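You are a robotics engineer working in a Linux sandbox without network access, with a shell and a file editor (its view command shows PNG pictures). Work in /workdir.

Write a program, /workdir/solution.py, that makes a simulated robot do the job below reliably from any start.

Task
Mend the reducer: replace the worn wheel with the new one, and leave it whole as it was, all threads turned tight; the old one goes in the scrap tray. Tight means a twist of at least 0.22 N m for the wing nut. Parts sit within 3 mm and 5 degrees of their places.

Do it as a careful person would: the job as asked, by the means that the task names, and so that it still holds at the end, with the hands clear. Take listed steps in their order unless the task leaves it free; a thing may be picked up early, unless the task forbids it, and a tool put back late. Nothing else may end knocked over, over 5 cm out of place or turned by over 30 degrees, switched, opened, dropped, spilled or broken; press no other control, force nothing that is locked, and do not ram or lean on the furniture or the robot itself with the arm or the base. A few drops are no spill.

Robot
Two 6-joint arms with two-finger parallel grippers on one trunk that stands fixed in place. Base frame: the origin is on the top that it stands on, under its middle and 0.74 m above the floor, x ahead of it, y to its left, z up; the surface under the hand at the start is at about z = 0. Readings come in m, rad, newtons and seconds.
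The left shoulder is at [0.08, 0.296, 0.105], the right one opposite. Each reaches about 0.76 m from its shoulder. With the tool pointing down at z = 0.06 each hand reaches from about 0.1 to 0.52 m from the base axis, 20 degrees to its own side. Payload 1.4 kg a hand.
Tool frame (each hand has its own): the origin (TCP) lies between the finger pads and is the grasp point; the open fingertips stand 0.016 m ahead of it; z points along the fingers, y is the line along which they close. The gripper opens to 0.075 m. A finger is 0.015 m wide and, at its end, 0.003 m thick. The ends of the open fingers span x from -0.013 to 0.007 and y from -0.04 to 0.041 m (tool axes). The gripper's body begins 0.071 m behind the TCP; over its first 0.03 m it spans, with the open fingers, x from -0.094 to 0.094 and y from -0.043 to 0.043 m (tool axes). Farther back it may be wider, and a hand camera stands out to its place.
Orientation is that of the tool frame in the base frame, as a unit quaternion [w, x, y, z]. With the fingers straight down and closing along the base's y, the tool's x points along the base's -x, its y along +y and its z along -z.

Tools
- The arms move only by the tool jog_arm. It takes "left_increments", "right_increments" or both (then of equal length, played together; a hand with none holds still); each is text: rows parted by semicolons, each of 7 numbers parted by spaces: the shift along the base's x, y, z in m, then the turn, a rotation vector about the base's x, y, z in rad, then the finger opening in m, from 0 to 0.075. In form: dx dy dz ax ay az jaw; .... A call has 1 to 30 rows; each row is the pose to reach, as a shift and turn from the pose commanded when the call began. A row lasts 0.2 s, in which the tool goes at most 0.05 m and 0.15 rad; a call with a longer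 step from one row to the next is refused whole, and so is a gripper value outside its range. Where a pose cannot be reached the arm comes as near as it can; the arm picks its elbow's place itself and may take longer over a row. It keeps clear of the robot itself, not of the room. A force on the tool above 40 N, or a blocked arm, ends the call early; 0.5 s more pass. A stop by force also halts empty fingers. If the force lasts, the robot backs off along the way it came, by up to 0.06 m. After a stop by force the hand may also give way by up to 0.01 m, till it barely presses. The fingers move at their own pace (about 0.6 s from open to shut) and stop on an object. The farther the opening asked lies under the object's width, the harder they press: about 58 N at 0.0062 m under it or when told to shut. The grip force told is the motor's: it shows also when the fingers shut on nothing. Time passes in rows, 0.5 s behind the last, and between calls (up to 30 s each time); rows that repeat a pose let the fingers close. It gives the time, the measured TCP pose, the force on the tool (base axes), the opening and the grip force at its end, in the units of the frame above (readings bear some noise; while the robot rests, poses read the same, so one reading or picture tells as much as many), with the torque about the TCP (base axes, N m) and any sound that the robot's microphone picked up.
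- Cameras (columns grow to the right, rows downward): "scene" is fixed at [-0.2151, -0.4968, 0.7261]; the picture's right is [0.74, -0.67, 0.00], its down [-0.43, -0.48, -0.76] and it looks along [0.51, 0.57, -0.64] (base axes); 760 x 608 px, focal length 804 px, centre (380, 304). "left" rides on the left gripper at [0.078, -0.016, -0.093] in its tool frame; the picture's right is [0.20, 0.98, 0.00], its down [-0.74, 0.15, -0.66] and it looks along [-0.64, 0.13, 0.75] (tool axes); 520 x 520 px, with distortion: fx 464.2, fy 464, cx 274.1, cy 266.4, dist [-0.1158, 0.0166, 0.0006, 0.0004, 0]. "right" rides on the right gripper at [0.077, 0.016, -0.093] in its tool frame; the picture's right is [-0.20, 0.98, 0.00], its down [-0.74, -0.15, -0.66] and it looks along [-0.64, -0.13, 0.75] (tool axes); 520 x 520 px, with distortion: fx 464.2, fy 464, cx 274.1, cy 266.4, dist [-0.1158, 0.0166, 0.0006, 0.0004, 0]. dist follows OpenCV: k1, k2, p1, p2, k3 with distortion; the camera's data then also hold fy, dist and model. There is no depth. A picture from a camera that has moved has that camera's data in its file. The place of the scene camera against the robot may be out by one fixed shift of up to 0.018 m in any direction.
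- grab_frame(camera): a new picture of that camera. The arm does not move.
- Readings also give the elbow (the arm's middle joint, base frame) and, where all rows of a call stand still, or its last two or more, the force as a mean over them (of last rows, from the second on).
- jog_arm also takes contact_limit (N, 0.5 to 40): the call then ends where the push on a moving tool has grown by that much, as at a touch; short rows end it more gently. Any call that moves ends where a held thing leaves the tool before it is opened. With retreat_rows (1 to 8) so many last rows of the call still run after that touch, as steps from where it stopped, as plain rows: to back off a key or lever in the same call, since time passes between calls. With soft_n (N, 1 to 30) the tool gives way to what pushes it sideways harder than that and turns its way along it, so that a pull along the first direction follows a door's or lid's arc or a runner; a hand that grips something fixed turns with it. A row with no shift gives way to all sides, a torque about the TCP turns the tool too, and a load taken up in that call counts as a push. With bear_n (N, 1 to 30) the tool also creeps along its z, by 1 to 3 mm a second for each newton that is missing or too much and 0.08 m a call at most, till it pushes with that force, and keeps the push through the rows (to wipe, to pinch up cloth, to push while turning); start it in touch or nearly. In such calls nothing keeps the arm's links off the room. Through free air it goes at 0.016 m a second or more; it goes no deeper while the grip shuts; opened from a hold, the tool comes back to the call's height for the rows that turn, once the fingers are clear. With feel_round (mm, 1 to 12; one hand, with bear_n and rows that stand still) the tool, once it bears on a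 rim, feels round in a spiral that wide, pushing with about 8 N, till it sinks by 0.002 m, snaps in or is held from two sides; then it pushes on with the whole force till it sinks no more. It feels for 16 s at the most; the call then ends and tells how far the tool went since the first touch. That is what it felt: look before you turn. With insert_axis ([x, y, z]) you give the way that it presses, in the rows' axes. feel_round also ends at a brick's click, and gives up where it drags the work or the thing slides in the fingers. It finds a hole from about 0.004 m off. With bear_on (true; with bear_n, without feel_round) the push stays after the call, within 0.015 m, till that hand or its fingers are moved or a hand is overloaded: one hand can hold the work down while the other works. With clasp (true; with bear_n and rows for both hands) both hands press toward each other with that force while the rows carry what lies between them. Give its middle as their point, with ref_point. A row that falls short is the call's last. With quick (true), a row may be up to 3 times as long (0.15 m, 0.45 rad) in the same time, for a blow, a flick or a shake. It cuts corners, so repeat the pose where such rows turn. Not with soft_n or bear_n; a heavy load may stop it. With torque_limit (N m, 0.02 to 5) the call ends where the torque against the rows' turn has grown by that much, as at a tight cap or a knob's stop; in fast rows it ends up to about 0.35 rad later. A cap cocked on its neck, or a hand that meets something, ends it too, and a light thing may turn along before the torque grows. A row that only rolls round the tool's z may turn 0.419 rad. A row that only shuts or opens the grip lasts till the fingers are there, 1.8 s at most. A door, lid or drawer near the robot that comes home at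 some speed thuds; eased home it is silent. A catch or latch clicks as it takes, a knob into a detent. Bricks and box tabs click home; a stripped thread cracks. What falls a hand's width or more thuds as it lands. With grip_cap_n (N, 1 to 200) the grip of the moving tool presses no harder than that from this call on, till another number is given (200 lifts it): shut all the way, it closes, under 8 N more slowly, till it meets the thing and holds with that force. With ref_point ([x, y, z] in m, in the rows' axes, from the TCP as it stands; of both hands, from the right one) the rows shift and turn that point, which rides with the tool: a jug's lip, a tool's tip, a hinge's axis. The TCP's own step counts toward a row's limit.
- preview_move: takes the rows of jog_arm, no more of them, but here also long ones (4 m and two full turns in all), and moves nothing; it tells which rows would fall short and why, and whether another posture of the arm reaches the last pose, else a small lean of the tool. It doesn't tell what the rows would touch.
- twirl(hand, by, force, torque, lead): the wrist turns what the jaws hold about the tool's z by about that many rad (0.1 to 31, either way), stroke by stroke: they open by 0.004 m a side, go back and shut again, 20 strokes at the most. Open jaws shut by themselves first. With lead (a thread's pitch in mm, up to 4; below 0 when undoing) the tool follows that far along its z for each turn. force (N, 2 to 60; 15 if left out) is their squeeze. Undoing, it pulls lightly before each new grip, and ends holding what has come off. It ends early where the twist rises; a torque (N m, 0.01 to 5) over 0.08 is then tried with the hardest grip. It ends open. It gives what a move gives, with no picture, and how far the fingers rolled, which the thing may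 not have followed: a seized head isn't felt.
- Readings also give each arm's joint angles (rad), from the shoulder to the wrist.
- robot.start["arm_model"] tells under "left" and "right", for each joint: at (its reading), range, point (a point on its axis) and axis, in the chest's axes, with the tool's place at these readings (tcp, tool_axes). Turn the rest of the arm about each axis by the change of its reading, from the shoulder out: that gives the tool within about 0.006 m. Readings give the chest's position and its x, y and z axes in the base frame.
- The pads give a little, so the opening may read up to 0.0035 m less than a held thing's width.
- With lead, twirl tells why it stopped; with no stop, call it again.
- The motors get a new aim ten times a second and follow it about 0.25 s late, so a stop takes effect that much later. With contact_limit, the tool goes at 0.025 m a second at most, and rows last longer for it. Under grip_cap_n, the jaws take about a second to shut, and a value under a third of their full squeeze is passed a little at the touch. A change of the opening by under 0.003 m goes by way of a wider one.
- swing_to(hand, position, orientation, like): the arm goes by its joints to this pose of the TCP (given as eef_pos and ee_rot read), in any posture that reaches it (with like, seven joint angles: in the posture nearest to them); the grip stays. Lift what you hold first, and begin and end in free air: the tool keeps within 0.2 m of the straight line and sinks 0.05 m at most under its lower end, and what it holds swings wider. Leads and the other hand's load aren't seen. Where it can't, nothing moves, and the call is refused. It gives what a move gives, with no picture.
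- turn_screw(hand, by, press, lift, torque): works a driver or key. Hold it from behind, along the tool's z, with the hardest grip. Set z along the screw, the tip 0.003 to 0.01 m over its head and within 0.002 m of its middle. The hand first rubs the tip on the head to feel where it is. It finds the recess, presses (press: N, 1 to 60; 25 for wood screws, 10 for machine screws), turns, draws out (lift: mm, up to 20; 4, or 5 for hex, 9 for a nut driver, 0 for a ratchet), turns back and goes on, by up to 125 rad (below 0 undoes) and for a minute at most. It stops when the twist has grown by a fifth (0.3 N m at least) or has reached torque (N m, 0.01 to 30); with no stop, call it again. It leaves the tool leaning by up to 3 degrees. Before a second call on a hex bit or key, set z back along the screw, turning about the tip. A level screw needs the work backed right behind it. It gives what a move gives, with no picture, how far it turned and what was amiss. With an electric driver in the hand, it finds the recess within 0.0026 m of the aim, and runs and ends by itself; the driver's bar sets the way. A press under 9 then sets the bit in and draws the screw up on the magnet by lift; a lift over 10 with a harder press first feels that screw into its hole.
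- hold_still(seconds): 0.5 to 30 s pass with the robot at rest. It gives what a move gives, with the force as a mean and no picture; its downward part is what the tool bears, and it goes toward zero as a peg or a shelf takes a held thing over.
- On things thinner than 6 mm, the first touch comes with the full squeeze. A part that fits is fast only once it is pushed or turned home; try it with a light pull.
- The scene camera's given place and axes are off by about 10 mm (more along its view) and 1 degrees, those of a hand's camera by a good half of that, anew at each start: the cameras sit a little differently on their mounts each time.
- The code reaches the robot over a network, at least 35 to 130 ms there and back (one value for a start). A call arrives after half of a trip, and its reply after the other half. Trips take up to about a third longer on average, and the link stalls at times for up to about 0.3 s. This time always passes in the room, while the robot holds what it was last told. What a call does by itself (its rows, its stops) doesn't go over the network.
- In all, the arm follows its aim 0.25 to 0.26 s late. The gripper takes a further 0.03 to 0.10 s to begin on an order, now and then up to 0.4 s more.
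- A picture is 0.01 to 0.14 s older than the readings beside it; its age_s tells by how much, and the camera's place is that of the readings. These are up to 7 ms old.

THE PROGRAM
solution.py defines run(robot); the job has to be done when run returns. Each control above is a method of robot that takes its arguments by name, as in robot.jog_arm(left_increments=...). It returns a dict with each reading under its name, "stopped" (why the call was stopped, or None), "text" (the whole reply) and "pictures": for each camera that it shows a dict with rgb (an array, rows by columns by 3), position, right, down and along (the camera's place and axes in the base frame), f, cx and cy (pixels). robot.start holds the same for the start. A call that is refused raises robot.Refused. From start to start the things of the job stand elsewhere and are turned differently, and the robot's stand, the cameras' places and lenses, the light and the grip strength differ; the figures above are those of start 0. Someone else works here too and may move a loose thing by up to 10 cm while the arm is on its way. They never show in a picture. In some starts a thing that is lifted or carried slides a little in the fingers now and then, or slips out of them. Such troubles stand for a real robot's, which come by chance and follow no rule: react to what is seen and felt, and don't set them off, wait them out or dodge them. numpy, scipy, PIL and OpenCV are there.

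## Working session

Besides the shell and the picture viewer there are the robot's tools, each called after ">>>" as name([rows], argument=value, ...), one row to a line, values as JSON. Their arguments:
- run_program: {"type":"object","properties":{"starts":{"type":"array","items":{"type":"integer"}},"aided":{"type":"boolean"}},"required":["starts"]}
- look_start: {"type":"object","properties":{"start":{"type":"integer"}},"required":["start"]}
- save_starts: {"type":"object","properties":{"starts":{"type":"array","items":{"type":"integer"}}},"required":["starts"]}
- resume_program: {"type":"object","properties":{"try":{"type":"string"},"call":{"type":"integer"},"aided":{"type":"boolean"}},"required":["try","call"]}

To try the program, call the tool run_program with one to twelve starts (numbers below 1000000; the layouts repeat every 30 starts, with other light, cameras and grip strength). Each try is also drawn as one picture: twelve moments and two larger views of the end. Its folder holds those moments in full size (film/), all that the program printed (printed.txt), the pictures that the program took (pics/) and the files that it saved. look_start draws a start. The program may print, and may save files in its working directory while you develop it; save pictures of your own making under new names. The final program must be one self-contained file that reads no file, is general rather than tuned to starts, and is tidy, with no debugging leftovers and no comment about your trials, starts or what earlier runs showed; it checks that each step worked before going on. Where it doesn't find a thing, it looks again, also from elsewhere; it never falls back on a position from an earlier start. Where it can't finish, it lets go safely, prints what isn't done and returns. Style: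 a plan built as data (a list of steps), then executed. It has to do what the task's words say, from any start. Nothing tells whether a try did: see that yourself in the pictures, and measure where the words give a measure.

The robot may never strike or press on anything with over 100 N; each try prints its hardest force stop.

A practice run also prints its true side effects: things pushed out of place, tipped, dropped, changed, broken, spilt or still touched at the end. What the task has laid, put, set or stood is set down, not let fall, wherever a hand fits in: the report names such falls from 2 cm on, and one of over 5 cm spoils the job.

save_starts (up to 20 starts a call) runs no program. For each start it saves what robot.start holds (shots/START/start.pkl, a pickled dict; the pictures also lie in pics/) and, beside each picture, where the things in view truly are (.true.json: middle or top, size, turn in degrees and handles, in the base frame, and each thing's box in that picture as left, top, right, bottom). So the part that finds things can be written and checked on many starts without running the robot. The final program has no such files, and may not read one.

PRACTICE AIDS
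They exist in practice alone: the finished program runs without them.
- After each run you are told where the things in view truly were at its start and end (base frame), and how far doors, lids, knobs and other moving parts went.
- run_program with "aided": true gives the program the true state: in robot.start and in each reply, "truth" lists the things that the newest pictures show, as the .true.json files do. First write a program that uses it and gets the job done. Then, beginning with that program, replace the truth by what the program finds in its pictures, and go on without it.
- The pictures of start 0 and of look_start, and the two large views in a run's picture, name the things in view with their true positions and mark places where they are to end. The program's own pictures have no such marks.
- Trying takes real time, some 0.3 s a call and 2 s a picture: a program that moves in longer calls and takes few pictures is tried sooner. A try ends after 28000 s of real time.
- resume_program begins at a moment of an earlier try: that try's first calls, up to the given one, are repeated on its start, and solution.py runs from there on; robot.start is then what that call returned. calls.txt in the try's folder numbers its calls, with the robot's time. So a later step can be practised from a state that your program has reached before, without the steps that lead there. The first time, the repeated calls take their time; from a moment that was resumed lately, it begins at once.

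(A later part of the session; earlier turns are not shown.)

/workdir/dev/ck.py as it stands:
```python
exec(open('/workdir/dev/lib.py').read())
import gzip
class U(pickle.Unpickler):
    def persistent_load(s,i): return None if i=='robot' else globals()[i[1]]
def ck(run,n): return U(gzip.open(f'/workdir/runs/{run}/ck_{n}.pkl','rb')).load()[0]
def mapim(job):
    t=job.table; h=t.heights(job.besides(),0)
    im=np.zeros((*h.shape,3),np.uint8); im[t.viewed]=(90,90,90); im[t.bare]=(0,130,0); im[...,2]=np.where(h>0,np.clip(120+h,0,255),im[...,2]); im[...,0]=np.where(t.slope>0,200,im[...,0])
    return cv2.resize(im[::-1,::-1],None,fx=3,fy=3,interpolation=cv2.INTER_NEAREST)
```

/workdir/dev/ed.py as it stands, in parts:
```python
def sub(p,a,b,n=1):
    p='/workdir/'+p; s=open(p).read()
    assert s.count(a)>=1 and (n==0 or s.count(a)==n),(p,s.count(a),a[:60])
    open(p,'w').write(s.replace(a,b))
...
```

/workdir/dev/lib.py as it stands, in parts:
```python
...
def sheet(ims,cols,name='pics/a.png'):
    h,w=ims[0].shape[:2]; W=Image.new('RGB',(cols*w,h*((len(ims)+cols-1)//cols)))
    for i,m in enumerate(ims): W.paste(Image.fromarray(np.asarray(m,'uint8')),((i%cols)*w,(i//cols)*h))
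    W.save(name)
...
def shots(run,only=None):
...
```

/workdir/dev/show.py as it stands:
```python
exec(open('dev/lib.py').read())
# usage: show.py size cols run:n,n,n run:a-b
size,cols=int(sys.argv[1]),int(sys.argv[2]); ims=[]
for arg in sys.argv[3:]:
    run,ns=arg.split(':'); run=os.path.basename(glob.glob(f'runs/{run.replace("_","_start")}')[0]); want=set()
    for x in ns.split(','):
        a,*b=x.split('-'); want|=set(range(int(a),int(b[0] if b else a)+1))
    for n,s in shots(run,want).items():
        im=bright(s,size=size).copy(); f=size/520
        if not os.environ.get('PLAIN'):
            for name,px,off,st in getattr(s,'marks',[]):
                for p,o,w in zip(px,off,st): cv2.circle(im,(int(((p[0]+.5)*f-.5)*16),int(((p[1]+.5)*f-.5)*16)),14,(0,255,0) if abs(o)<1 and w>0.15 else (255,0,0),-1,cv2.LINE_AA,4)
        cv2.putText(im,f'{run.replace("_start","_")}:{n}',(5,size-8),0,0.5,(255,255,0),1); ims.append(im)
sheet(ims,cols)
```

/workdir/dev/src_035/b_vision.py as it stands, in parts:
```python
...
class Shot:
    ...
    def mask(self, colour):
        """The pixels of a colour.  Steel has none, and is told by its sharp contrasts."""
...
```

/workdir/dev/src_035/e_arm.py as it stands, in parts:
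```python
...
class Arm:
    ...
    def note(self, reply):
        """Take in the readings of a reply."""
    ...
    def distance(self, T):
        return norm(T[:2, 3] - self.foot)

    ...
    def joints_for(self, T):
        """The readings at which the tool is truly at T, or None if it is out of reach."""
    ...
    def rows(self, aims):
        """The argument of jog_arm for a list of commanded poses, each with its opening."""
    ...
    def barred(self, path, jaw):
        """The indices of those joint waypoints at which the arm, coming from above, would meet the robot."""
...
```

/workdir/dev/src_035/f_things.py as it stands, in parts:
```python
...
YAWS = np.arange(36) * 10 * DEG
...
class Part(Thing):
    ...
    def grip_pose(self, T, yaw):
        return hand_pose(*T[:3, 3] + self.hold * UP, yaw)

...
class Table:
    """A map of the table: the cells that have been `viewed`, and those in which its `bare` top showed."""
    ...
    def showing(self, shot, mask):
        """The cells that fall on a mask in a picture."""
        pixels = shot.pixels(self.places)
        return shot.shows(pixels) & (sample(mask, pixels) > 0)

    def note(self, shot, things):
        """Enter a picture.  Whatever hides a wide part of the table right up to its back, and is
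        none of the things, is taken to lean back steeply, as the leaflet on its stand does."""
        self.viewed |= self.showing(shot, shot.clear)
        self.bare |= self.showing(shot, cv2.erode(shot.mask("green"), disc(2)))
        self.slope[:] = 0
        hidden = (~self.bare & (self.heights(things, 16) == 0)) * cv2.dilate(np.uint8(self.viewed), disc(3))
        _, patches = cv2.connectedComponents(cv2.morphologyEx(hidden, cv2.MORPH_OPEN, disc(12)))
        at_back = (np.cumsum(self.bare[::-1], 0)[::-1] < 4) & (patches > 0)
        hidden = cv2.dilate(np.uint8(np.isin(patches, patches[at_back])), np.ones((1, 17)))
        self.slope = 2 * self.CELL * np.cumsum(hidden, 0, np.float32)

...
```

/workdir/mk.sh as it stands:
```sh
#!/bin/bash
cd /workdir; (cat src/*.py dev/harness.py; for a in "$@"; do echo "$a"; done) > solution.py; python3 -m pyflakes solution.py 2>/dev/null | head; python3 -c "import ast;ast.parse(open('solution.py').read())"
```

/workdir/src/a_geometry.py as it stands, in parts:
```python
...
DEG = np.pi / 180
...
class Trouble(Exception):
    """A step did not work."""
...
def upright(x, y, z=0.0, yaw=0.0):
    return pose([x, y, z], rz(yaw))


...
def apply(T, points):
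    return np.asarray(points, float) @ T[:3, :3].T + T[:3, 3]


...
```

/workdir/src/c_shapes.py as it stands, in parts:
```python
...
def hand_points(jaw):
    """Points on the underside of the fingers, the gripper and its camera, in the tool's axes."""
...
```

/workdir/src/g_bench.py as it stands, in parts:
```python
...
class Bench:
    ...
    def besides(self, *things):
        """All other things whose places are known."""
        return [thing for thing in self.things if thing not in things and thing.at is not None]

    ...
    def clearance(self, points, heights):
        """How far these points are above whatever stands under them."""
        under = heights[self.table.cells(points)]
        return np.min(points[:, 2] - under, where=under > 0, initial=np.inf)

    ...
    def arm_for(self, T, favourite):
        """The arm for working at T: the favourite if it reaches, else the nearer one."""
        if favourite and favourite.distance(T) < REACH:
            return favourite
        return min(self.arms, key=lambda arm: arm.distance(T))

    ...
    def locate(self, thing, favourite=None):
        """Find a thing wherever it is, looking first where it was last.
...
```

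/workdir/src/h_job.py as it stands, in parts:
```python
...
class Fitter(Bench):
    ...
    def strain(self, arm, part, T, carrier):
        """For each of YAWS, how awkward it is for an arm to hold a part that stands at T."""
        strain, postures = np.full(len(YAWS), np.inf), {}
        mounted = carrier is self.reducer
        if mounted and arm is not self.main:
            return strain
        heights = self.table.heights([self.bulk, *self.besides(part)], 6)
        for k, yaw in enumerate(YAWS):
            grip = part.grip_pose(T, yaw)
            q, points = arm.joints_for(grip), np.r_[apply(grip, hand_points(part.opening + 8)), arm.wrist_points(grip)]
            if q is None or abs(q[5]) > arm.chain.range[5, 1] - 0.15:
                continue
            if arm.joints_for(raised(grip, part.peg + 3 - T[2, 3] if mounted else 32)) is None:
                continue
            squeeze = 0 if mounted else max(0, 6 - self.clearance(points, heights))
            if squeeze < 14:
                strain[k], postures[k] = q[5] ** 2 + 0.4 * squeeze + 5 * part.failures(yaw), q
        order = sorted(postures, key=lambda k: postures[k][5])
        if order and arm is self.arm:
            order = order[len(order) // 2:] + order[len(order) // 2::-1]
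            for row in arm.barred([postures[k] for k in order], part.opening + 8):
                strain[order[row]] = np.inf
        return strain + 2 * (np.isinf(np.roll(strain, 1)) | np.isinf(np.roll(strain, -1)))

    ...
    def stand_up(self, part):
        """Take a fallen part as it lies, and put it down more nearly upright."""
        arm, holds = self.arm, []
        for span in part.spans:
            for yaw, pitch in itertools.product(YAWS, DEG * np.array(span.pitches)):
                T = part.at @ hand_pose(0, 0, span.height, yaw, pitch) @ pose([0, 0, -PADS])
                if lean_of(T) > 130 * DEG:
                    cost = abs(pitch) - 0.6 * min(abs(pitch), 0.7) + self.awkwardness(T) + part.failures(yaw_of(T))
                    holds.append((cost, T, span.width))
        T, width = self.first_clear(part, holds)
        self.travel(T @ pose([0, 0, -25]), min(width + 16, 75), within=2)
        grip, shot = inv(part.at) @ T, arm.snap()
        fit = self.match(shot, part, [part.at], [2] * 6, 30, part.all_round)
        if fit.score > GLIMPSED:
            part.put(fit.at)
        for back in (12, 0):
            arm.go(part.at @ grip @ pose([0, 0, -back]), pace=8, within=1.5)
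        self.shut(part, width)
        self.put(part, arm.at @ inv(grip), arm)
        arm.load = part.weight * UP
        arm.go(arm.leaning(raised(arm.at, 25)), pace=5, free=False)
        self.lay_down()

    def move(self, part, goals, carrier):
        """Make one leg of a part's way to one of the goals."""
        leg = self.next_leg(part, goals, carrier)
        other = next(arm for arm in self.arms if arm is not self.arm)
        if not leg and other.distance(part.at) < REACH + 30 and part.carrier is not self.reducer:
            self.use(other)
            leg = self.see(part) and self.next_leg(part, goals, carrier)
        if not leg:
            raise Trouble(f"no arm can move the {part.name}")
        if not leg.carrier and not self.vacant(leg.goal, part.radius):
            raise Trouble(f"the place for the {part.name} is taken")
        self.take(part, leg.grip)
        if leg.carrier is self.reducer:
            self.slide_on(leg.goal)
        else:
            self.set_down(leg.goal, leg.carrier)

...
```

>>> run_program(starts=[240,241,242,243,244,245,246,247,248,249,261,262])

```text
start 240: the program ran to its end; ended at 811 s after 528 calls; force stops 0; side effects: none; picture: runs/035_start240/film.png
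truly, at the start (base frame, m): keyed shaft middle [0.22, 0.15, 0.047], turned -180.0 degrees; new wheel middle [0.069, 0.161, 0.016], turned 97.0 degrees; side cover middle [0.22, 0.15, 0.061], turned -90.0 degrees; wing nut middle [0.18, 0.19, 0.069], turned -90.0 degrees; wing nut middle [0.26, 0.11, 0.069], turned -90.0 degrees; scrap tray top [0.194, -0.069, 0.004], turned 83.0 degrees; leaflet middle [0.49, 0.27, 0.133], turned -88.0 degrees; reducer housing middle [0.227, 0.14, 0.036], turned -90.0 degrees; scrap tray middle [0.194, -0.069, 0.018], turned 83.0 degrees
truly, at the end (base frame, m): keyed shaft middle [0.22, 0.15, 0.047], turned 180.0 degrees; side cover middle [0.219, 0.15, 0.061], turned -90.0 degrees; wing nut middle [0.18, 0.19, 0.069], turned 82.0 degrees; wing nut middle [0.26, 0.11, 0.069], turned -96.0 degrees; worn wheel middle [0.193, -0.069, 0.02], turned 163.0 degrees; scrap tray top [0.194, -0.069, 0.004], turned 83.0 degrees; reducer housing middle [0.227, 0.14, 0.036], turned -90.0 degrees; leaflet middle [0.49, 0.27, 0.133], turned -88.0 degrees; scrap tray middle [0.194, -0.069, 0.018], turned 83.0 degrees
fit the new wheel: the new wheel has tipped in the fingers
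The reducer is mended.

start 241: the program ran to its end; ended at 796 s after 563 calls; force stops 0; side effects: none; picture: runs/035_start241/film.png
truly, at the start (base frame, m): keyed shaft middle [0.22, 0.05, 0.047], turned -180.0 degrees; new wheel middle [0.057, -0.101, 0.016], turned -148.0 degrees; side cover middle [0.22, 0.05, 0.061], turned -90.0 degrees; wing nut middle [0.18, 0.09, 0.069], turned -90.0 degrees; wing nut middle [0.26, 0.01, 0.069], turned -90.0 degrees; scrap tray top [0.203, -0.211, 0.004], turned -95.0 degrees; leaflet middle [0.518, 0.091, 0.133], turned -95.0 degrees; scrap tray middle [0.203, -0.211, 0.018], turned -95.0 degrees; reducer housing middle [0.227, 0.04, 0.036], turned -90.0 degrees
truly, at the end (base frame, m): keyed shaft middle [0.22, 0.05, 0.047], turned -180.0 degrees; side cover middle [0.22, 0.05, 0.061], turned -90.0 degrees; wing nut middle [0.26, 0.01, 0.069], turned 96.0 degrees; worn wheel middle [0.206, -0.211, 0.02], turned 104.0 degrees; scrap tray top [0.203, -0.211, 0.004], turned -95.0 degrees; scrap tray middle [0.203, -0.211, 0.018], turned -95.0 degrees; reducer housing middle [0.227, 0.04, 0.036], turned -90.0 degrees; leaflet middle [0.518, 0.091, 0.133], turned -95.0 degrees
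The reducer is mended.

start 242: the program ran to its end; ended at 844 s after 563 calls; force stops 0; side effects: none; picture: runs/035_start242/film.png
truly, at the start (base frame, m): keyed shaft middle [0.22, 0.15, 0.047], turned -180.0 degrees; new wheel middle [0.108, -0.02, 0.016], turned -165.0 degrees; side cover middle [0.22, 0.15, 0.061], turned -90.0 degrees; wing nut middle [0.18, 0.19, 0.069], turned -90.0 degrees; wing nut middle [0.26, 0.11, 0.069], turned -90.0 degrees; scrap tray middle [0.281, -0.206, 0.018], turned -91.0 degrees; reducer housing middle [0.227, 0.14, 0.036], turned -90.0 degrees; leaflet middle [0.432, 0.109, 0.133], turned -91.0 degrees
truly, at the end (base frame, m): keyed shaft middle [0.22, 0.15, 0.047], turned 180.0 degrees; side cover middle [0.22, 0.15, 0.061], turned -90.0 degrees; wing nut middle [0.18, 0.19, 0.069], turned 92.0 degrees; wing nut middle [0.26, 0.11, 0.069], turned -88.0 degrees; worn wheel middle [0.282, -0.206, 0.02], turned 119.0 degrees; scrap tray top [0.281, -0.206, 0.004], turned -91.0 degrees; scrap tray middle [0.281, -0.206, 0.018], turned -91.0 degrees; reducer housing middle [0.227, 0.14, 0.036], turned -90.0 degrees; leaflet middle [0.432, 0.109, 0.133], turned -91.0 degrees
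fit the new wheel: the left arm was stopped: stopped in row 5 (left hand): the held thing left the tool; the commanded pose is now the measured one
The reducer is mended.

start 243: the program ran to its end; ended at 870 s after 594 calls; force stops 0; side effects: none; picture: runs/035_start243/film.png
truly, at the start (base frame, m): keyed shaft middle [0.17, 0.15, 0.047], turned -180.0 degrees; new wheel middle [0.247, 0.01, 0.016], turned 159.0 degrees; side cover middle [0.17, 0.15, 0.061], turned -90.0 degrees; wing nut middle [0.13, 0.19, 0.069], turned -90.0 degrees; wing nut middle [0.21, 0.11, 0.069], turned -90.0 degrees; scrap tray top [0.225, -0.121, 0.004], turned -98.0 degrees; reducer housing middle [0.177, 0.14, 0.036], turned -90.0 degrees; leaflet middle [0.456, 0.088, 0.133], turned -87.0 degrees; scrap tray middle [0.225, -0.121, 0.018], turned -98.0 degrees
truly, at the end (base frame, m): keyed shaft middle [0.171, 0.149, 0.047], turned -179.0 degrees; side cover middle [0.171, 0.149, 0.061], turned -89.0 degrees; wing nut middle [0.13, 0.189, 0.069], turned 76.0 degrees; wing nut middle [0.211, 0.11, 0.069], turned -91.0 degrees; worn wheel middle [0.224, -0.121, 0.02], turned 111.0 degrees; scrap tray top [0.225, -0.121, 0.004], turned -98.0 degrees; reducer housing middle [0.178, 0.14, 0.036], turned -89.0 degrees; scrap tray middle [0.225, -0.121, 0.018], turned -98.0 degrees; leaflet middle [0.456, 0.088, 0.133], turned -87.0 degrees
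The reducer is mended.

start 244: the program ran to its end; ended at 729 s after 514 calls; force stops 0; side effects: none; picture: runs/035_start244/film.png
truly, at the start (base frame, m): keyed shaft middle [0.22, -0.15, 0.047], turned -180.0 degrees; new wheel middle [0.051, -0.132, 0.016], turned -146.0 degrees; side cover middle [0.22, -0.15, 0.061], turned -90.0 degrees; wing nut middle [0.18, -0.11, 0.069], turned -90.0 degrees; wing nut middle [0.26, -0.19, 0.069], turned -90.0 degrees; scrap tray top [0.114, -0.508, 0.004], turned -87.0 degrees; leaflet middle [0.462, -0.235, 0.133], turned -89.0 degrees; reducer housing middle [0.227, -0.16, 0.036], turned -90.0 degrees; scrap tray middle [0.114, -0.508, 0.018], turned -87.0 degrees
truly, at the end (base frame, m): keyed shaft middle [0.22, -0.15, 0.047], turned 180.0 degrees; side cover middle [0.22, -0.15, 0.061], turned -90.0 degrees; wing nut middle [0.18, -0.11, 0.069], turned -167.0 degrees; wing nut middle [0.26, -0.19, 0.069], turned -15.0 degrees; worn wheel middle [0.113, -0.508, 0.02], turned 73.0 degrees; reducer housing middle [0.227, -0.16, 0.036], turned -90.0 degrees; scrap tray middle [0.114, -0.508, 0.018], turned -87.0 degrees; leaflet middle [0.462, -0.235, 0.133], turned -89.0 degrees
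The reducer is mended.

start 245: the program ran to its end; ended at 827 s after 550 calls; force stops 0; side effects: none; picture: runs/035_start245/film.png
truly, at the start (base frame, m): keyed shaft middle [0.22, -0.05, 0.047], turned -180.0 degrees; new wheel middle [0.108, 0.109, 0.016], turned 20.0 degrees; side cover middle [0.22, -0.05, 0.061], turned -90.0 degrees; wing nut middle [0.18, -0.01, 0.069], turned -90.0 degrees; wing nut middle [0.26, -0.09, 0.069], turned -90.0 degrees; scrap tray top [0.256, -0.239, 0.004], turned -19.0 degrees; scrap tray middle [0.256, -0.239, 0.018], turned -19.0 degrees; reducer housing middle [0.227, -0.06, 0.036], turned -90.0 degrees; leaflet middle [0.512, -0.098, 0.133], turned -101.0 degrees
truly, at the end (base frame, m): keyed shaft middle [0.22, -0.05, 0.047], turned 180.0 degrees; new wheel middle [0.22, -0.05, 0.034], turned 180.0 degrees; side cover middle [0.22, -0.05, 0.061], turned -90.0 degrees; wing nut middle [0.18, -0.01, 0.069], turned 25.0 degrees; wing nut middle [0.26, -0.09, 0.069], turned 2.0 degrees; worn wheel middle [0.255, -0.241, 0.02], turned 141.0 degrees; scrap tray top [0.256, -0.239, 0.004], turned -19.0 degrees; scrap tray middle [0.256, -0.239, 0.018], turned -19.0 degrees; reducer housing middle [0.227, -0.059, 0.036], turned -90.0 degrees; leaflet middle [0.512, -0.098, 0.133], turned -101.0 degrees
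The reducer is mended.

start 246: the program ran to its end; ended at 831 s after 572 calls; force stops 0; side effects: none; picture: runs/035_start246/film.png
truly, at the start (base frame, m): keyed shaft middle [0.22, 0.05, 0.047], turned -180.0 degrees; new wheel middle [0.092, -0.121, 0.016], turned 174.0 degrees; side cover middle [0.22, 0.05, 0.061], turned -90.0 degrees; wing nut middle [0.18, 0.09, 0.069], turned -90.0 degrees; wing nut middle [0.26, 0.01, 0.069], turned -90.0 degrees; scrap tray top [0.221, -0.252, 0.004], turned -92.0 degrees; scrap tray middle [0.221, -0.252, 0.018], turned -92.0 degrees; leaflet middle [0.518, 0.033, 0.133], turned -85.0 degrees; reducer housing middle [0.227, 0.04, 0.036], turned -90.0 degrees
truly, at the end (base frame, m): keyed shaft middle [0.22, 0.05, 0.047], turned 180.0 degrees; side cover middle [0.22, 0.05, 0.061], turned -90.0 degrees; wing nut middle [0.18, 0.09, 0.069], turned 78.0 degrees; wing nut middle [0.26, 0.01, 0.069], turned 91.0 degrees; worn wheel middle [0.221, -0.255, 0.02], turned 67.0 degrees; scrap tray top [0.221, -0.252, 0.004], turned -92.0 degrees; scrap tray middle [0.221, -0.252, 0.018], turned -92.0 degrees; reducer housing middle [0.227, 0.04, 0.036], turned -90.0 degrees; leaflet middle [0.518, 0.033, 0.133], turned -85.0 degrees
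The reducer is mended.

start 247: the program ran to its end; ended at 797 s after 538 calls; force stops 0; side effects: none; picture: runs/035_start247/film.png
truly, at the start (base frame, m): keyed shaft middle [0.22, 0.15, 0.047], turned -180.0 degrees; new wheel middle [0.085, 0.09, 0.016], turned 47.0 degrees; side cover middle [0.22, 0.15, 0.061], turned -90.0 degrees; wing nut middle [0.18, 0.19, 0.069], turned -90.0 degrees; wing nut middle [0.26, 0.11, 0.069], turned -90.0 degrees; scrap tray top [0.203, -0.103, 0.004], turned -73.0 degrees; leaflet middle [0.473, 0.246, 0.133], turned -104.0 degrees; reducer housing middle [0.227, 0.14, 0.036], turned -90.0 degrees; scrap tray middle [0.203, -0.103, 0.018], turned -73.0 degrees
truly, at the end (base frame, m): keyed shaft middle [0.22, 0.15, 0.047], turned 180.0 degrees; side cover middle [0.22, 0.15, 0.061], turned -90.0 degrees; wing nut middle [0.18, 0.19, 0.069], turned 91.0 degrees; wing nut middle [0.26, 0.11, 0.069], turned -83.0 degrees; worn wheel middle [0.201, -0.104, 0.02], turned 146.0 degrees; scrap tray top [0.203, -0.103, 0.004], turned -73.0 degrees; reducer housing middle [0.227, 0.141, 0.036], turned -90.0 degrees; leaflet middle [0.473, 0.246, 0.133], turned -104.0 degrees; scrap tray middle [0.203, -0.103, 0.018], turned -73.0 degrees
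The reducer is mended.

start 248: the program ran to its end; ended at 731 s after 506 calls; force stops 0; side effects: none; picture: runs/035_start248/film.png
truly, at the start (base frame, m): keyed shaft middle [0.22, -0.15, 0.047], turned -180.0 degrees; new wheel middle [0.318, -0.002, 0.016], turned -90.0 degrees; side cover middle [0.22, -0.15, 0.061], turned -90.0 degrees; wing nut middle [0.18, -0.11, 0.069], turned -90.0 degrees; wing nut middle [0.26, -0.19, 0.069], turned -90.0 degrees; reducer housing middle [0.227, -0.16, 0.036], turned -90.0 degrees; leaflet middle [0.544, -0.083, 0.133], turned -93.0 degrees; scrap tray middle [0.189, -0.511, 0.018], turned -103.0 degrees
truly, at the end (base frame, m): keyed shaft middle [0.22, -0.15, 0.047], turned -180.0 degrees; side cover middle [0.22, -0.151, 0.061], turned -90.0 degrees; wing nut middle [0.18, -0.11, 0.069], turned 15.0 degrees; wing nut middle [0.26, -0.19, 0.069], turned -12.0 degrees; worn wheel middle [0.189, -0.511, 0.02], turned 77.0 degrees; reducer housing middle [0.227, -0.16, 0.036], turned -90.0 degrees; scrap tray middle [0.189, -0.511, 0.018], turned -103.0 degrees; leaflet middle [0.544, -0.083, 0.133], turned -93.0 degrees
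The reducer is mended.

start 249: the program ran to its end; ended at 459 s after 309 calls; force stops 0; side effects: none; picture: runs/035_start249/film.png
truly, at the start (base frame, m): keyed shaft middle [0.22, 0.15, 0.047], turned -180.0 degrees; new wheel middle [0.098, 0.16, 0.016], turned 131.0 degrees; side cover middle [0.22, 0.15, 0.061], turned -90.0 degrees; wing nut middle [0.18, 0.19, 0.069], turned -90.0 degrees; wing nut middle [0.26, 0.11, 0.069], turned -90.0 degrees; scrap tray top [0.177, -0.079, 0.004], turned 141.0 degrees; leaflet middle [0.503, 0.209, 0.133], turned -104.0 degrees; reducer housing middle [0.227, 0.14, 0.036], turned -90.0 degrees; scrap tray middle [0.177, -0.079, 0.018], turned 141.0 degrees
truly, at the end (base frame, m): keyed shaft middle [0.22, 0.15, 0.047], turned -180.0 degrees; new wheel middle [0.098, 0.16, 0.016], turned 131.0 degrees; steel spacer middle [0.143, 0.54, 0.006], turned 20.0 degrees; side cover middle [0.291, 0.303, 0.013], turned -50.0 degrees; wing nut middle [0.261, 0.434, 0.011], turned -149.0 degrees; worn wheel middle [0.176, -0.081, 0.02], turned 151.0 degrees; scrap tray top [0.177, -0.079, 0.004], turned 141.0 degrees; reducer housing middle [0.227, 0.141, 0.036], turned -90.0 degrees; scrap tray middle [0.177, -0.079, 0.018], turned 141.0 degrees; leaflet middle [0.503, 0.209, 0.133], turned -104.0 degrees
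fit the new wheel: no arm can move the new wheel
fit the new wheel: no arm can move the new wheel
fit the new wheel: no arm can move the new wheel
fit the new wheel: no arm can move the new wheel
fit the new wheel: no arm can move the new wheel
fit the new wheel: no arm can move the new wheel
fit the new wheel: no arm can move the new wheel
Not done: fit the new wheel; fit the spacer; fit the cover; put on the first wing nut; tighten the first wing nut; put on the second wing nut; tighten the second wing nut; leave the reducer where it stood; take the hand away

start 261: the program ran to its end; ended at 793 s after 516 calls; force stops 0; side effects: none; picture: runs/035_start261/film.png
truly, at the start (base frame, m): keyed shaft middle [0.22, 0.15, 0.047], turned -180.0 degrees; new wheel middle [0.344, 0.147, 0.016], turned 28.0 degrees; side cover middle [0.22, 0.15, 0.061], turned -90.0 degrees; wing nut middle [0.18, 0.19, 0.069], turned -90.0 degrees; wing nut middle [0.26, 0.11, 0.069], turned -90.0 degrees; scrap tray top [0.167, -0.137, 0.004], turned -112.0 degrees; reducer housing middle [0.227, 0.14, 0.036], turned -90.0 degrees; leaflet middle [0.532, 0.03, 0.133], turned -97.0 degrees; scrap tray middle [0.167, -0.137, 0.018], turned -112.0 degrees
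truly, at the end (base frame, m): keyed shaft middle [0.22, 0.15, 0.047], turned 180.0 degrees; side cover middle [0.22, 0.15, 0.061], turned -90.0 degrees; wing nut middle [0.18, 0.19, 0.069], turned 83.0 degrees; wing nut middle [0.26, 0.11, 0.069], turned -94.0 degrees; worn wheel middle [0.168, -0.138, 0.02], turned -153.0 degrees; scrap tray top [0.167, -0.137, 0.004], turned -112.0 degrees; reducer housing middle [0.227, 0.14, 0.036], turned -90.0 degrees; scrap tray middle [0.167, -0.137, 0.018], turned -112.0 degrees; leaflet middle [0.532, 0.03, 0.133], turned -97.0 degrees
The reducer is mended.

start 262: the program ran to its end; ended at 863 s after 587 calls; force stops 0; side effects: none; picture: runs/035_start262/film.png
truly, at the start (base frame, m): keyed shaft middle [0.22, 0.05, 0.047], turned -180.0 degrees; new wheel middle [0.277, -0.136, 0.016], turned 131.0 degrees; side cover middle [0.22, 0.05, 0.061], turned -90.0 degrees; wing nut middle [0.18, 0.09, 0.069], turned -90.0 degrees; wing nut middle [0.26, 0.01, 0.069], turned -90.0 degrees; scrap tray top [0.235, -0.31, 0.004], turned -59.0 degrees; leaflet middle [0.496, 0.15, 0.133], turned -84.0 degrees; scrap tray middle [0.235, -0.31, 0.018], turned -59.0 degrees; reducer housing middle [0.227, 0.04, 0.036], turned -90.0 degrees
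truly, at the end (base frame, m): keyed shaft middle [0.22, 0.05, 0.047], turned 180.0 degrees; side cover middle [0.22, 0.05, 0.061], turned -90.0 degrees; wing nut middle [0.18, 0.09, 0.069], turned 75.0 degrees; wing nut middle [0.26, 0.01, 0.069], turned -91.0 degrees; worn wheel middle [0.234, -0.314, 0.02], turned 41.0 degrees; scrap tray top [0.235, -0.31, 0.004], turned -59.0 degrees; scrap tray middle [0.235, -0.31, 0.018], turned -59.0 degrees; reducer housing middle [0.227, 0.041, 0.036], turned -90.0 degrees; leaflet middle [0.496, 0.15, 0.133], turned -84.0 degrees
The reducer is mended.
```

```bash
cd /workdir; cat > dev/why.py <<'E'
_mp=make_plan
def why(job):
    part=job.new; job.locate(part,job.main); arm=job.arm; T=part.at
    heights=job.table.heights([job.bulk,*job.besides(part)],6); o=[]; Q={}
    h2=job.table.heights([*job.besides(part,*job.nuts,job.cover)],6)
    for k,yaw in enumerate(YAWS):
        grip=part.grip_pose(T,yaw); q=arm.joints_for(grip)
        if q is None: continue
        Q[k]=q,job.clearance(apply(grip,hand_points(part.opening+8)),heights),job.clearance(apply(grip,hand_points(part.opening+8)),h2)
    for k in sorted(Q,key=lambda k:Q[k][0][5]):
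        o.append('%.0f:%.0f/%.0f%s'%(Q[k][0][5]/DEG,min(Q[k][1],99),min(Q[k][2],99),'B' if arm.barred([Q[k][0]],45) else ''))
    print(arm.side,'r %.0f'%arm.distance(T),*o)
    here=job.strain(arm,part,T,None); print('here',[(int(Q[k][0][5]/DEG),round(here[k],1)) for k in Q if np.isfinite(here[k])])
def make_plan(job): return _mp(job)[:4]+[('why',why,job)]
E
./mk.sh "$(cat dev/why.py)"
```

```text
(no output)
```

>>> run_program(starts=[249,69,240,233], aided=true)

```text
start 249: the program ran to its end; ended at 80 s after 88 calls; force stops 0; side effects: none; picture: runs/036_start249/film.png
truly, at the start (base frame, m): keyed shaft middle [0.22, 0.15, 0.047], turned -180.0 degrees; new wheel middle [0.098, 0.16, 0.016], turned 131.0 degrees; side cover middle [0.22, 0.15, 0.061], turned -90.0 degrees; wing nut middle [0.18, 0.19, 0.069], turned -90.0 degrees; wing nut middle [0.26, 0.11, 0.069], turned -90.0 degrees; scrap tray top [0.177, -0.079, 0.004], turned 141.0 degrees; leaflet middle [0.503, 0.209, 0.133], turned -104.0 degrees; reducer housing middle [0.227, 0.14, 0.036], turned -90.0 degrees; scrap tray middle [0.177, -0.079, 0.018], turned 141.0 degrees
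truly, at the end (base frame, m): keyed shaft middle [0.22, 0.15, 0.047], turned -180.0 degrees; new wheel middle [0.098, 0.16, 0.016], turned 131.0 degrees; side cover middle [0.22, 0.15, 0.061], turned -90.0 degrees; wing nut middle [0.18, 0.19, 0.069], turned -90.0 degrees; wing nut middle [0.26, 0.11, 0.069], turned -90.0 degrees; scrap tray top [0.177, -0.079, 0.004], turned 141.0 degrees; reducer housing middle [0.227, 0.14, 0.036], turned -90.0 degrees; scrap tray middle [0.177, -0.079, 0.018], turned 141.0 degrees; leaflet middle [0.503, 0.209, 0.133], turned -104.0 degrees
left r 155 -107:15/15B -97:15/15B -87:15/15B -77:24/31B -68:24/33B -59:24/33B -51:24/47B -42:99/99B -34:99/99B -26:99/99B -18:99/99B -10:99/99B -3:13/13B 5:13/13B 13:1/1 21:1/1 29:-10/1 37:-22/1 45:-22/-1 53:-22/11B 62:-10/1B 71:-10/1B 81:-10/1B 90:-22/1B 101:-22/-1B 112:-22/11B
here []
end: call 88, 77 s (real 131)

start 69: the program ran to its end; ended at 194 s after 162 calls; force stops 0; side effects: none; picture: runs/036_start69/film.png
truly, at the start (base frame, m): keyed shaft middle [0.22, 0.15, 0.047], turned -180.0 degrees; new wheel middle [0.098, 0.16, 0.016], turned 131.0 degrees; side cover middle [0.22, 0.15, 0.061], turned -90.0 degrees; wing nut middle [0.18, 0.19, 0.069], turned -90.0 degrees; wing nut middle [0.26, 0.11, 0.069], turned -90.0 degrees; scrap tray top [0.177, -0.079, 0.004], turned 141.0 degrees; leaflet middle [0.503, 0.209, 0.133], turned -104.0 degrees; reducer housing middle [0.227, 0.14, 0.036], turned -90.0 degrees; scrap tray middle [0.177, -0.079, 0.018], turned 141.0 degrees
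truly, at the end (base frame, m): keyed shaft middle [0.22, 0.15, 0.047], turned -180.0 degrees; new wheel middle [0.098, 0.16, 0.016], turned 131.0 degrees; side cover middle [0.22, 0.15, 0.061], turned -90.0 degrees; wing nut middle [0.18, 0.19, 0.069], turned -90.0 degrees; wing nut middle [0.26, 0.11, 0.069], turned -90.0 degrees; scrap tray top [0.177, -0.079, 0.004], turned 141.0 degrees; reducer housing middle [0.227, 0.14, 0.036], turned -90.0 degrees; scrap tray middle [0.177, -0.079, 0.018], turned 141.0 degrees; leaflet middle [0.503, 0.209, 0.133], turned -104.0 degrees
find the scrap tray: the right camera does not show the reducer
find the scrap tray: the right camera does not show the reducer
find the scrap tray: the right camera does not show the reducer
find the scrap tray: the right camera does not show the reducer
left r 155 -107:15/15B -97:15/15B -87:15/15B -77:24/31B -68:24/33B -59:24/33B -51:24/47B -42:24/99B -34:99/99B -26:99/99B -18:99/99B -11:36/36B -3:13/13B 5:13/13B 13:1/1 21:1/1 29:-10/1 37:-22/1 45:-22/-1 53:-22/-1B 62:-10/1B 71:-10/1B 80:-10/1B 90:-22/-1B 101:-22/-1B 112:-22/11B
here []
end: call 162, 190 s (real 302)

start 240: the program ran to its end; ended at 58 s after 70 calls; force stops 0; side effects: none; picture: runs/036_start240/film.png
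truly, at the start (base frame, m): keyed shaft middle [0.22, 0.15, 0.047], turned -180.0 degrees; new wheel middle [0.069, 0.161, 0.016], turned 97.0 degrees; side cover middle [0.22, 0.15, 0.061], turned -90.0 degrees; wing nut middle [0.18, 0.19, 0.069], turned -90.0 degrees; wing nut middle [0.26, 0.11, 0.069], turned -90.0 degrees; scrap tray top [0.194, -0.069, 0.004], turned 83.0 degrees; leaflet middle [0.49, 0.27, 0.133], turned -88.0 degrees; reducer housing middle [0.227, 0.14, 0.036], turned -90.0 degrees; scrap tray middle [0.194, -0.069, 0.018], turned 83.0 degrees
truly, at the end (base frame, m): new wheel middle [0.069, 0.161, 0.016], turned 97.0 degrees; side cover middle [0.22, 0.15, 0.061], turned -90.0 degrees; wing nut middle [0.26, 0.11, 0.069], turned -90.0 degrees; scrap tray top [0.194, -0.069, 0.004], turned 83.0 degrees; reducer housing middle [0.227, 0.14, 0.036], turned -90.0 degrees; scrap tray middle [0.194, -0.069, 0.018], turned 83.0 degrees; leaflet middle [0.49, 0.27, 0.133], turned -88.0 degrees
left r 134 -113:47/47B -101:47/47B -91:31/31B -81:24/31B -71:24/31B -62:24/31B -54:24/33B -45:24/33B -37:24/47B -29:99/99B -21:99/99B -14:99/99B -6:99/99B 1:99/99B 9:99/99 16:99/99 24:99/99 32:36/36B 39:25/25B 47:25/25B 56:2/25B 64:2/22B 73:2/36B 82:13/25B 91:13/25B 101:2/25B 112:2/22B
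here [(16, np.float64(2.1)), (24, np.float64(2.2))]
end: call 70, 54 s (real 97)

start 233: the program ran to its end; ended at 83 s after 87 calls; force stops 0; side effects: none; picture: runs/036_start233/film.png
truly, at the start (base frame, m): keyed shaft middle [0.22, 0.05, 0.047], turned -180.0 degrees; new wheel middle [0.063, 0.155, 0.016], turned 44.0 degrees; side cover middle [0.22, 0.05, 0.061], turned -90.0 degrees; wing nut middle [0.18, 0.09, 0.069], turned -90.0 degrees; wing nut middle [0.26, 0.01, 0.069], turned -90.0 degrees; scrap tray top [0.254, -0.185, 0.004], turned 46.0 degrees; scrap tray middle [0.254, -0.185, 0.018], turned 46.0 degrees; leaflet middle [0.551, 0.084, 0.133], turned -92.0 degrees; reducer housing middle [0.227, 0.04, 0.036], turned -90.0 degrees
truly, at the end (base frame, m): keyed shaft middle [0.22, 0.05, 0.047], turned -180.0 degrees; new wheel middle [0.063, 0.155, 0.016], turned 44.0 degrees; side cover middle [0.22, 0.05, 0.061], turned -90.0 degrees; wing nut middle [0.18, 0.09, 0.069], turned -90.0 degrees; wing nut middle [0.26, 0.01, 0.069], turned -90.0 degrees; reducer housing middle [0.227, 0.04, 0.036], turned -90.0 degrees; scrap tray middle [0.254, -0.185, 0.018], turned 46.0 degrees
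left r 142 -114:25/34B -103:25/34B -92:25/34B -82:25/48B -72:99/99B -63:99/99B -55:99/99B -46:99/99B -38:99/99B -30:99/99 -22:99/99B -15:99/99B -7:99/99B 1:99/99B 8:99/99 16:99/99 24:14/99 31:14/99 39:99/99B 47:99/99B 56:99/99B 64:99/99B 73:14/99B 82:99/99B 92:99/99B 102:99/99B 113:57/57B
here [(16, np.float64(2.1)), (23, np.float64(0.2)), (31, np.float64(2.3))]
end: call 87, 81 s (real 132)
```

```bash
cd /workdir; awk '/=====/{on=($4==3)} on' runs/036_start69/log.txt | grep -E "sight|TROUBLE|calibrate|find_mount|recognise" | sed -E 's/ +/ /g; s/ l0.0//g; s/reducer.*//' | cut -c1-120 | head -44; grep -c "does not show" runs/0[23]*/printed.txt | grep -v ":0"
```

```text
[37 48s] calibrate ...
[44 56s] find_mount True sc 0.95/0.95/0.95 n331 [ 3.6 2.7 -2.7]
[46 60s] sight True sc 0.92/0.66/0.66 n68 
[48 62s] sight False sc 0.95/0.95/0.95 n43 
[50 64s] sight False sc 0.97/0.97/0.97 n32 
[52 66s] sight False sc 0.94/0.94/0.94 n27 
[54 70s] sight True sc 0.85/0.85/0.85 n193 
[54 70s] !!!! TROUBLE the right camera does not show the 
[56 73s] calibrate ...
[63 84s] find_mount True sc 0.95/0.95/0.95 n331 [ 0.1 -0. -0.1]
[65 87s] sight True sc 0.67/0.73/0.67 n66 
[67 89s] sight False sc 0.96/0.96/0.96 n48 
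[69 91s] sight False sc 0.96/0.96/0.95 n30 
[71 93s] sight False sc 0.95/0.95/0.95 n27 
[73 98s] sight True sc 0.84/0.84/0.84 n194 
[73 98s] !!!! TROUBLE the right camera does not show the 
[75 100s] calibrate ...
[82 111s] find_mount True sc 0.95/0.95/0.95 n331 [-0. -0. -0.]
[84 114s] sight False sc 0.50/0.44/0.51 n90 
[86 116s] sight True sc 0.95/0.95/0.95 n88 
[88 118s] sight False sc 0.96/0.96/0.96 n29 
[90 120s] sight False sc 0.96/0.96/0.96 n34 
[92 124s] sight True sc 0.83/0.84/0.83 n202 
[92 124s] !!!! TROUBLE the right camera does not show the 
[94 127s] calibrate ...
[101 137s] find_mount True sc 0.95/0.95/0.95 n331 [-0.1 -0. 0. ]
[103 141s] sight True sc 0.94/0.65/0.66 n62 
[105 143s] sight False sc 0.95/0.95/0.95 n42 
[107 145s] sight False sc 0.95/0.95/0.95 n28 
[109 147s] sight False sc 0.96/0.96/0.96 n42 
[111 152s] sight True sc 0.85/0.85/0.85 n195 
[111 152s] !!!! TROUBLE the right camera does not show the 
[113 154s] calibrate ...
[120 165s] find_mount True sc 0.95/0.95/0.95 n332 [-0. -0.1 0.1]
[122 169s] sight True sc 0.45/0.44/0.66 n97 
[124 171s] sight False sc 0.97/0.97/0.97 n52 
[126 173s] sight False sc 0.95/0.95/0.95 n33 
[128 175s] sight True sc 0.60/0.58/0.61 n61 
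[130 179s] sight True sc 0.82/0.82/0.82 n193 
[130 179s] calibrate right err [-0.7 0.7 -0.1 0.7 5.5 -2.4] [-1.1 -3.2 -2. ] [ 0. 3.3 -0.9]
[132 183s] recognise True sc 0.76/0.76/0.76/0.76/0.70/0.76 n257 scrap tray [188.1 -87.8 3. ] y-38.4 TRUE [177 -79 0] y14
runs/023_start30/printed.txt:1
runs/023_start31/printed.txt:1
runs/023_start32/printed.txt:1
runs/023_start35/printed.txt:1
runs/023_start41/printed.txt:1
runs/023_start44/printed.txt:1
runs/023_start52/printed.txt:1
runs/023_start53/printed.txt:1
runs/023_start56/printed.txt:1
runs/036_start69/printed.txt:4
```

```bash
cd /workdir; python3 dev/show.py 300 5 036_69:46,48,50,52,54 036_249:46,48,50,52,54; grep -E "^\[(45|47|49|51|53) " runs/036_start69/log.txt | cut -c1-100; for f in runs/03[0346]_*/log.txt; do awk '/calibrate  \.\.\./{k++; s=""} k>=2&&/ sight /{s=s" "substr($4,1,1) $7} k>=2&&/calibrate.* err/{print FILENAME,s; exit}' $f; done | sed 's/runs.//; s/.log.txt//; s/_start/_/' | paste - -
```

```text
[45 60s]   travel  right hand [ 116.2 -151.   145.6] y67.7 l0.7 w 75.1 calls 1
[47 62s]   travel  right hand [ 122.7 -151.   124.1] y80.2 l0.3 w 75.1 calls 1
[49 64s]   travel  right hand [ 121.3 -150.9  112.4] y73.8 l0.4 w 75.1 calls 1
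[51 66s]   travel  right hand [ 118.9 -148.   117.8] y62.1 l0.3 w 75.1 calls 1
[53 70s]   travel  right hand [178.9  26.2 128.8] y56.7 l0.2 w 75.1 calls 1
030_140  Tn220 Tn221 Tn221 Tn214 Tn240	030_142  Tn218 Tn211 Tn202 Tn217 Tn268
030_143  Tn225 Tn218 Tn204 Tn215 Tn272	030_144  Tn262 Tn224 Tn222 Tn223 Tn225
030_146  Tn290 Tn222 Tn224 Tn222 Tn202	030_147  Tn262 Tn221 Tn222 Tn225 Tn215
030_149  Tn208 Tn220 Tn221 Tn220 Tn209	030_153  Tn237 Tn227 Tn225 Tn203 Tn202
030_155  Tn203 Tn246 Tn200 Tn211 Tn229	030_156  Tn232 Tn218 Tn212 Tn220 Tn234
030_161  Tn231 Tn223 Tn198 Tn200 Tn195	033_190  Tn217 Tn224 Tn221 Tn233 Tn228
033_191  Tn232 Tn220 Tn216 Tn225 Tn203	033_192  Tn284 Tn228 Tn222 Tn207 Tn206
033_194  Tn218 Tn218 Tn208 Tn229 Tn273	033_196  Tn238 Tn223 Tn223 Tn203 Tn210
033_198  Tn223 Tn224 Tn206 Tn228 Tn268	033_201  Tn234 Tn227 Tn220 Tn203 Tn223
033_202  Tn224 Tn230 Tn208 Tn220 Tn238	033_203  Tn252 Tn214 Tn205 Tn239 Tn273
033_204  Tn252 Tn223 Tn223 Tn229 Tn230	033_205  Tn234 Tn222 Tn221 Tn217 Tn220
033_213  Tn236 Tn225 Tn223 Tn199 Tn202	034_220  Tn208 Tn226 Tn222 Tn224 Tn202
034_221  Tn268 Tn225 Tn213 Tn189 Tn188	034_222  Tn282 Tn228 Tn210 Tn201 Tn194
034_223  Tn210 Tn214 Tn205 Tn220 Tn271	034_224  Tn207 Tn220 Tn204 Tn203 Tn272
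034_225  Tn255 Tn226 Tn220 Tn205 Tn226	034_226  Tn254 Tn225 Tn220 Tn214 Tn213
034_228  Tn220 Tn210 Tn204 Tn246 Tn270	034_229  Tn249 Tn224 Tn221 Tn215 Tn225
034_230  Tn218 Tn219 Tn214 Tn214 Tn232	034_233  Tn224 Tn221 Tn205 Tn210 Tn272
036_233  Tn223 Tn221 Tn204 Tn209 Tn272	036_249  Tn177 Tn223 Tn253 Tn220 Tn199
036_69  Tn97 Fn52 Fn33 Tn61 Tn193	
```

View /workdir/pics/a.png

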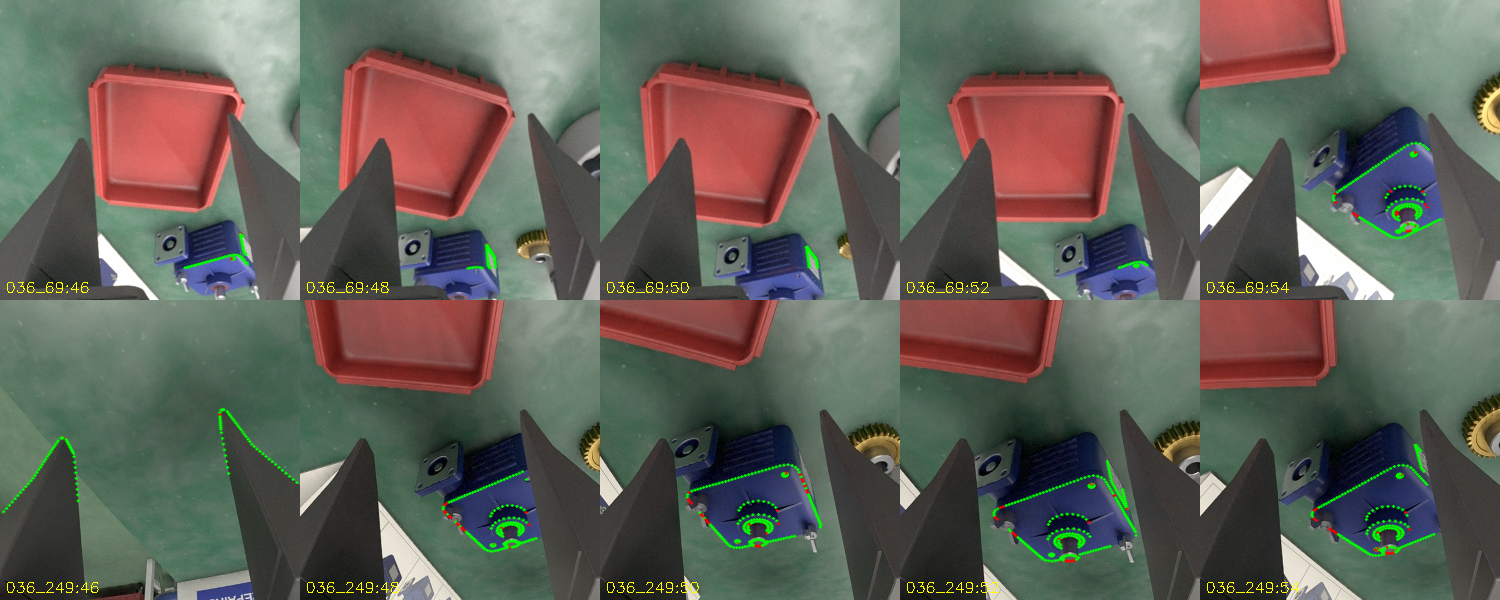

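```bash
cd /workdir; cat > /tmp/t.py <<'E'
exec(open('/workdir/dev/ck.py').read())
ims=[]
for run,k in [('036_start69',3),('036_start69',4),('036_start249',3),('034_start221',5),('034_start221',10),('033_start191',10)]:
    cks=sorted(int(os.path.basename(f)[3:-4]) for f in glob.glob(f'runs/{run}/ck_*'))
    ims.append(cv2.resize(mapim(ck(run,cks[k])),None,fx=0.5,fy=0.5,interpolation=cv2.INTER_AREA))
sheet(ims,2)
E
python3 /tmp/t.py
```

```text
(no output)
```

View /workdir/pics/a.png

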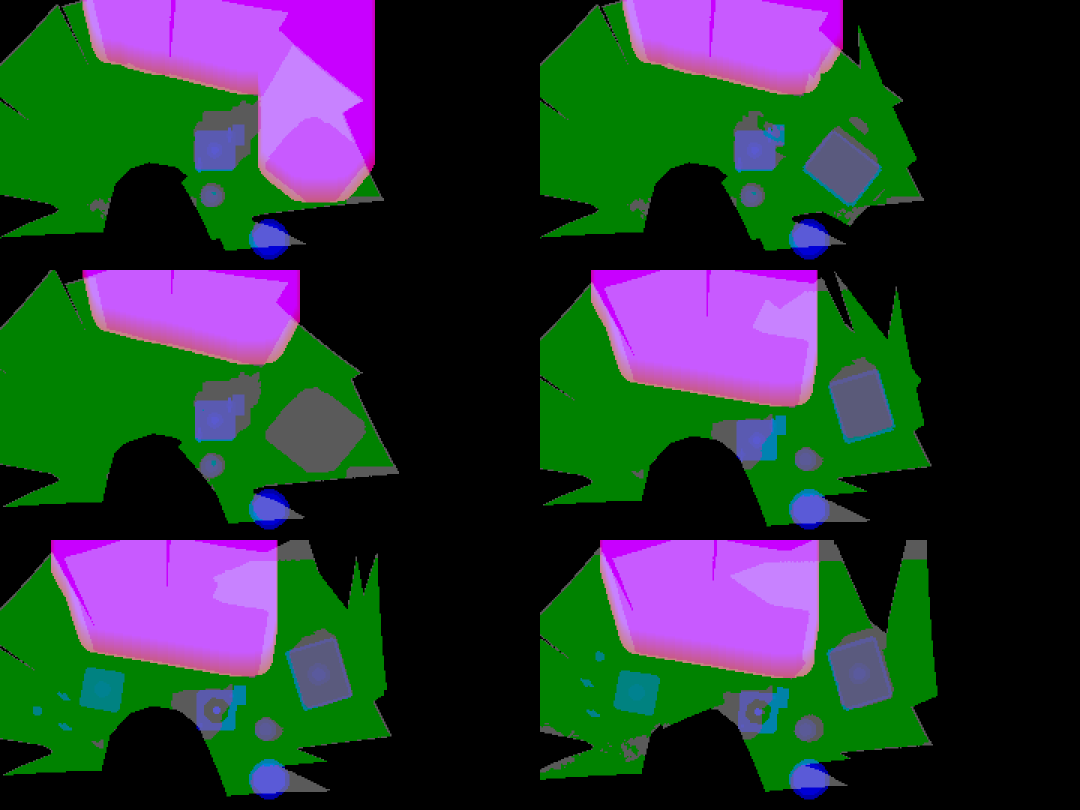

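```bash
cd /workdir; python3 - <<'E'
exec(open('/workdir/dev/ed.py').read())
sub(F,'''        """Enter a picture.  Whatever hides a wide part of the table right up to its back, and is
        none of the things, is taken to lean back steeply, as the leaflet on its stand does."""
        self.viewed |= self.showing(shot, shot.clear)
''','''        """Enter a picture.  Whatever hides a wide part of the table right up to its back, and is neither
        one of the things nor the red tray, is taken to lean back steeply, as the leaflet on its stand does."""
        self.viewed |= self.showing(shot, shot.clear - shot.mask("red"))
''')
sub(H,'''        if order and arm is self.arm:
            order = order[len(order) // 2:] + order[len(order) // 2::-1]
            for row in arm.barred([postures[k] for k in order], part.opening + 8):
                strain[order[row]] = np.inf
''','''        for side in (order[len(order) // 2:], order[:len(order) // 2][::-1]) if arm is self.arm else ():
            while side and (rows := arm.barred([postures[k] for k in side], part.opening + 8)):
                strain[side[rows[0]]], side = np.inf, side[rows[0] + 1:]
''')
sub(H,'''        if not leg:
            raise Trouble(f"no arm can move the {part.name}")
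''','''        if part.spans and part.carrier is not self.reducer and (not leg or len(part.failed) in (2, 3)):
            self.locate(part, self.arm_for(part.at, None))
            return self.stand_up(part)
        if not leg:
            raise Trouble(f"no arm can move the {part.name}")
''')
sub(H,'''        """Take a fallen part as it lies, and put it down more nearly upright."""
        arm, holds = self.arm, []
        for span in part.spans:
''','''        """With a leaning hand, take a part that has fallen or stands in a cramped place,
        and put it on a free place as nearly upright as may be."""
        arm, holds = self.arm, []
        for span in part.spans if part.fallen else part.spans[:1]:
''')
E
cat > /tmp/t.py <<'E'
exec(open('/workdir/dev/ck.py').read())
ims=[]
for run in ['036_start69']+[os.path.basename(r) for r in sorted(glob.glob('runs/034_*'))[:11]]:
    cks=sorted(int(os.path.basename(f)[3:-4]) for f in glob.glob(f'runs/{run}/ck_*'))
    job=ck(run,cks[2]); job.table=Table()
    for s in shots(run,range(cks[1]+1,cks[2]+1)).values(): job.table.note(s,job.besides())
    ims.append(cv2.resize(mapim(job),None,fx=1/3,fy=1/3,interpolation=cv2.INTER_AREA))
sheet(ims,3)
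E
python3 /tmp/t.py; sed -n '/def first_clear/,/def awkward/p' src/h_job.py
```

```text
    def first_clear(self, part, holds):
        """Of some (cost, tool pose, width) for holding a part, the cheapest that the hand can get to,
        if need be with less of a margin to the slope."""
        arm, heights = self.arm, self.table.heights(self.besides(part), 4) + 0.1
        maps = [heights, heights - np.minimum(self.table.slope, 40)]
        for obstacles, (_, T, width) in itertools.product(maps, sorted(holds, key=lambda hold: hold[0])):
            jaw, poses = min(width + 16, 75), [raised(T, 25), T @ pose([0, 0, -25]), T]
            points = hand_points(jaw)
            points = points[(np.abs(points[:, 1]) > jaw / 2) | (points[:, 2] < -55)]
            room = min(self.clearance(apply(P, points), obstacles) for P in poses)
            if room > (3 if part.fallen else -1) and self.clearance(arm.wrist_points(T), heights) > 0:
                inward = pose(np.r_[-15 * heading(arm.bearing(T)), 0])
                path = [arm.joints_for(P) for P in poses + [inward @ P for P in poses]]
                if all(q is not None for q in path) and not arm.barred(path, jaw):
                    part.failed.append(yaw_of(T))
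                    return T, width
        raise Trouble(f"the hand has no room for the {part.name}")

    def awkwardness(self, T):
```

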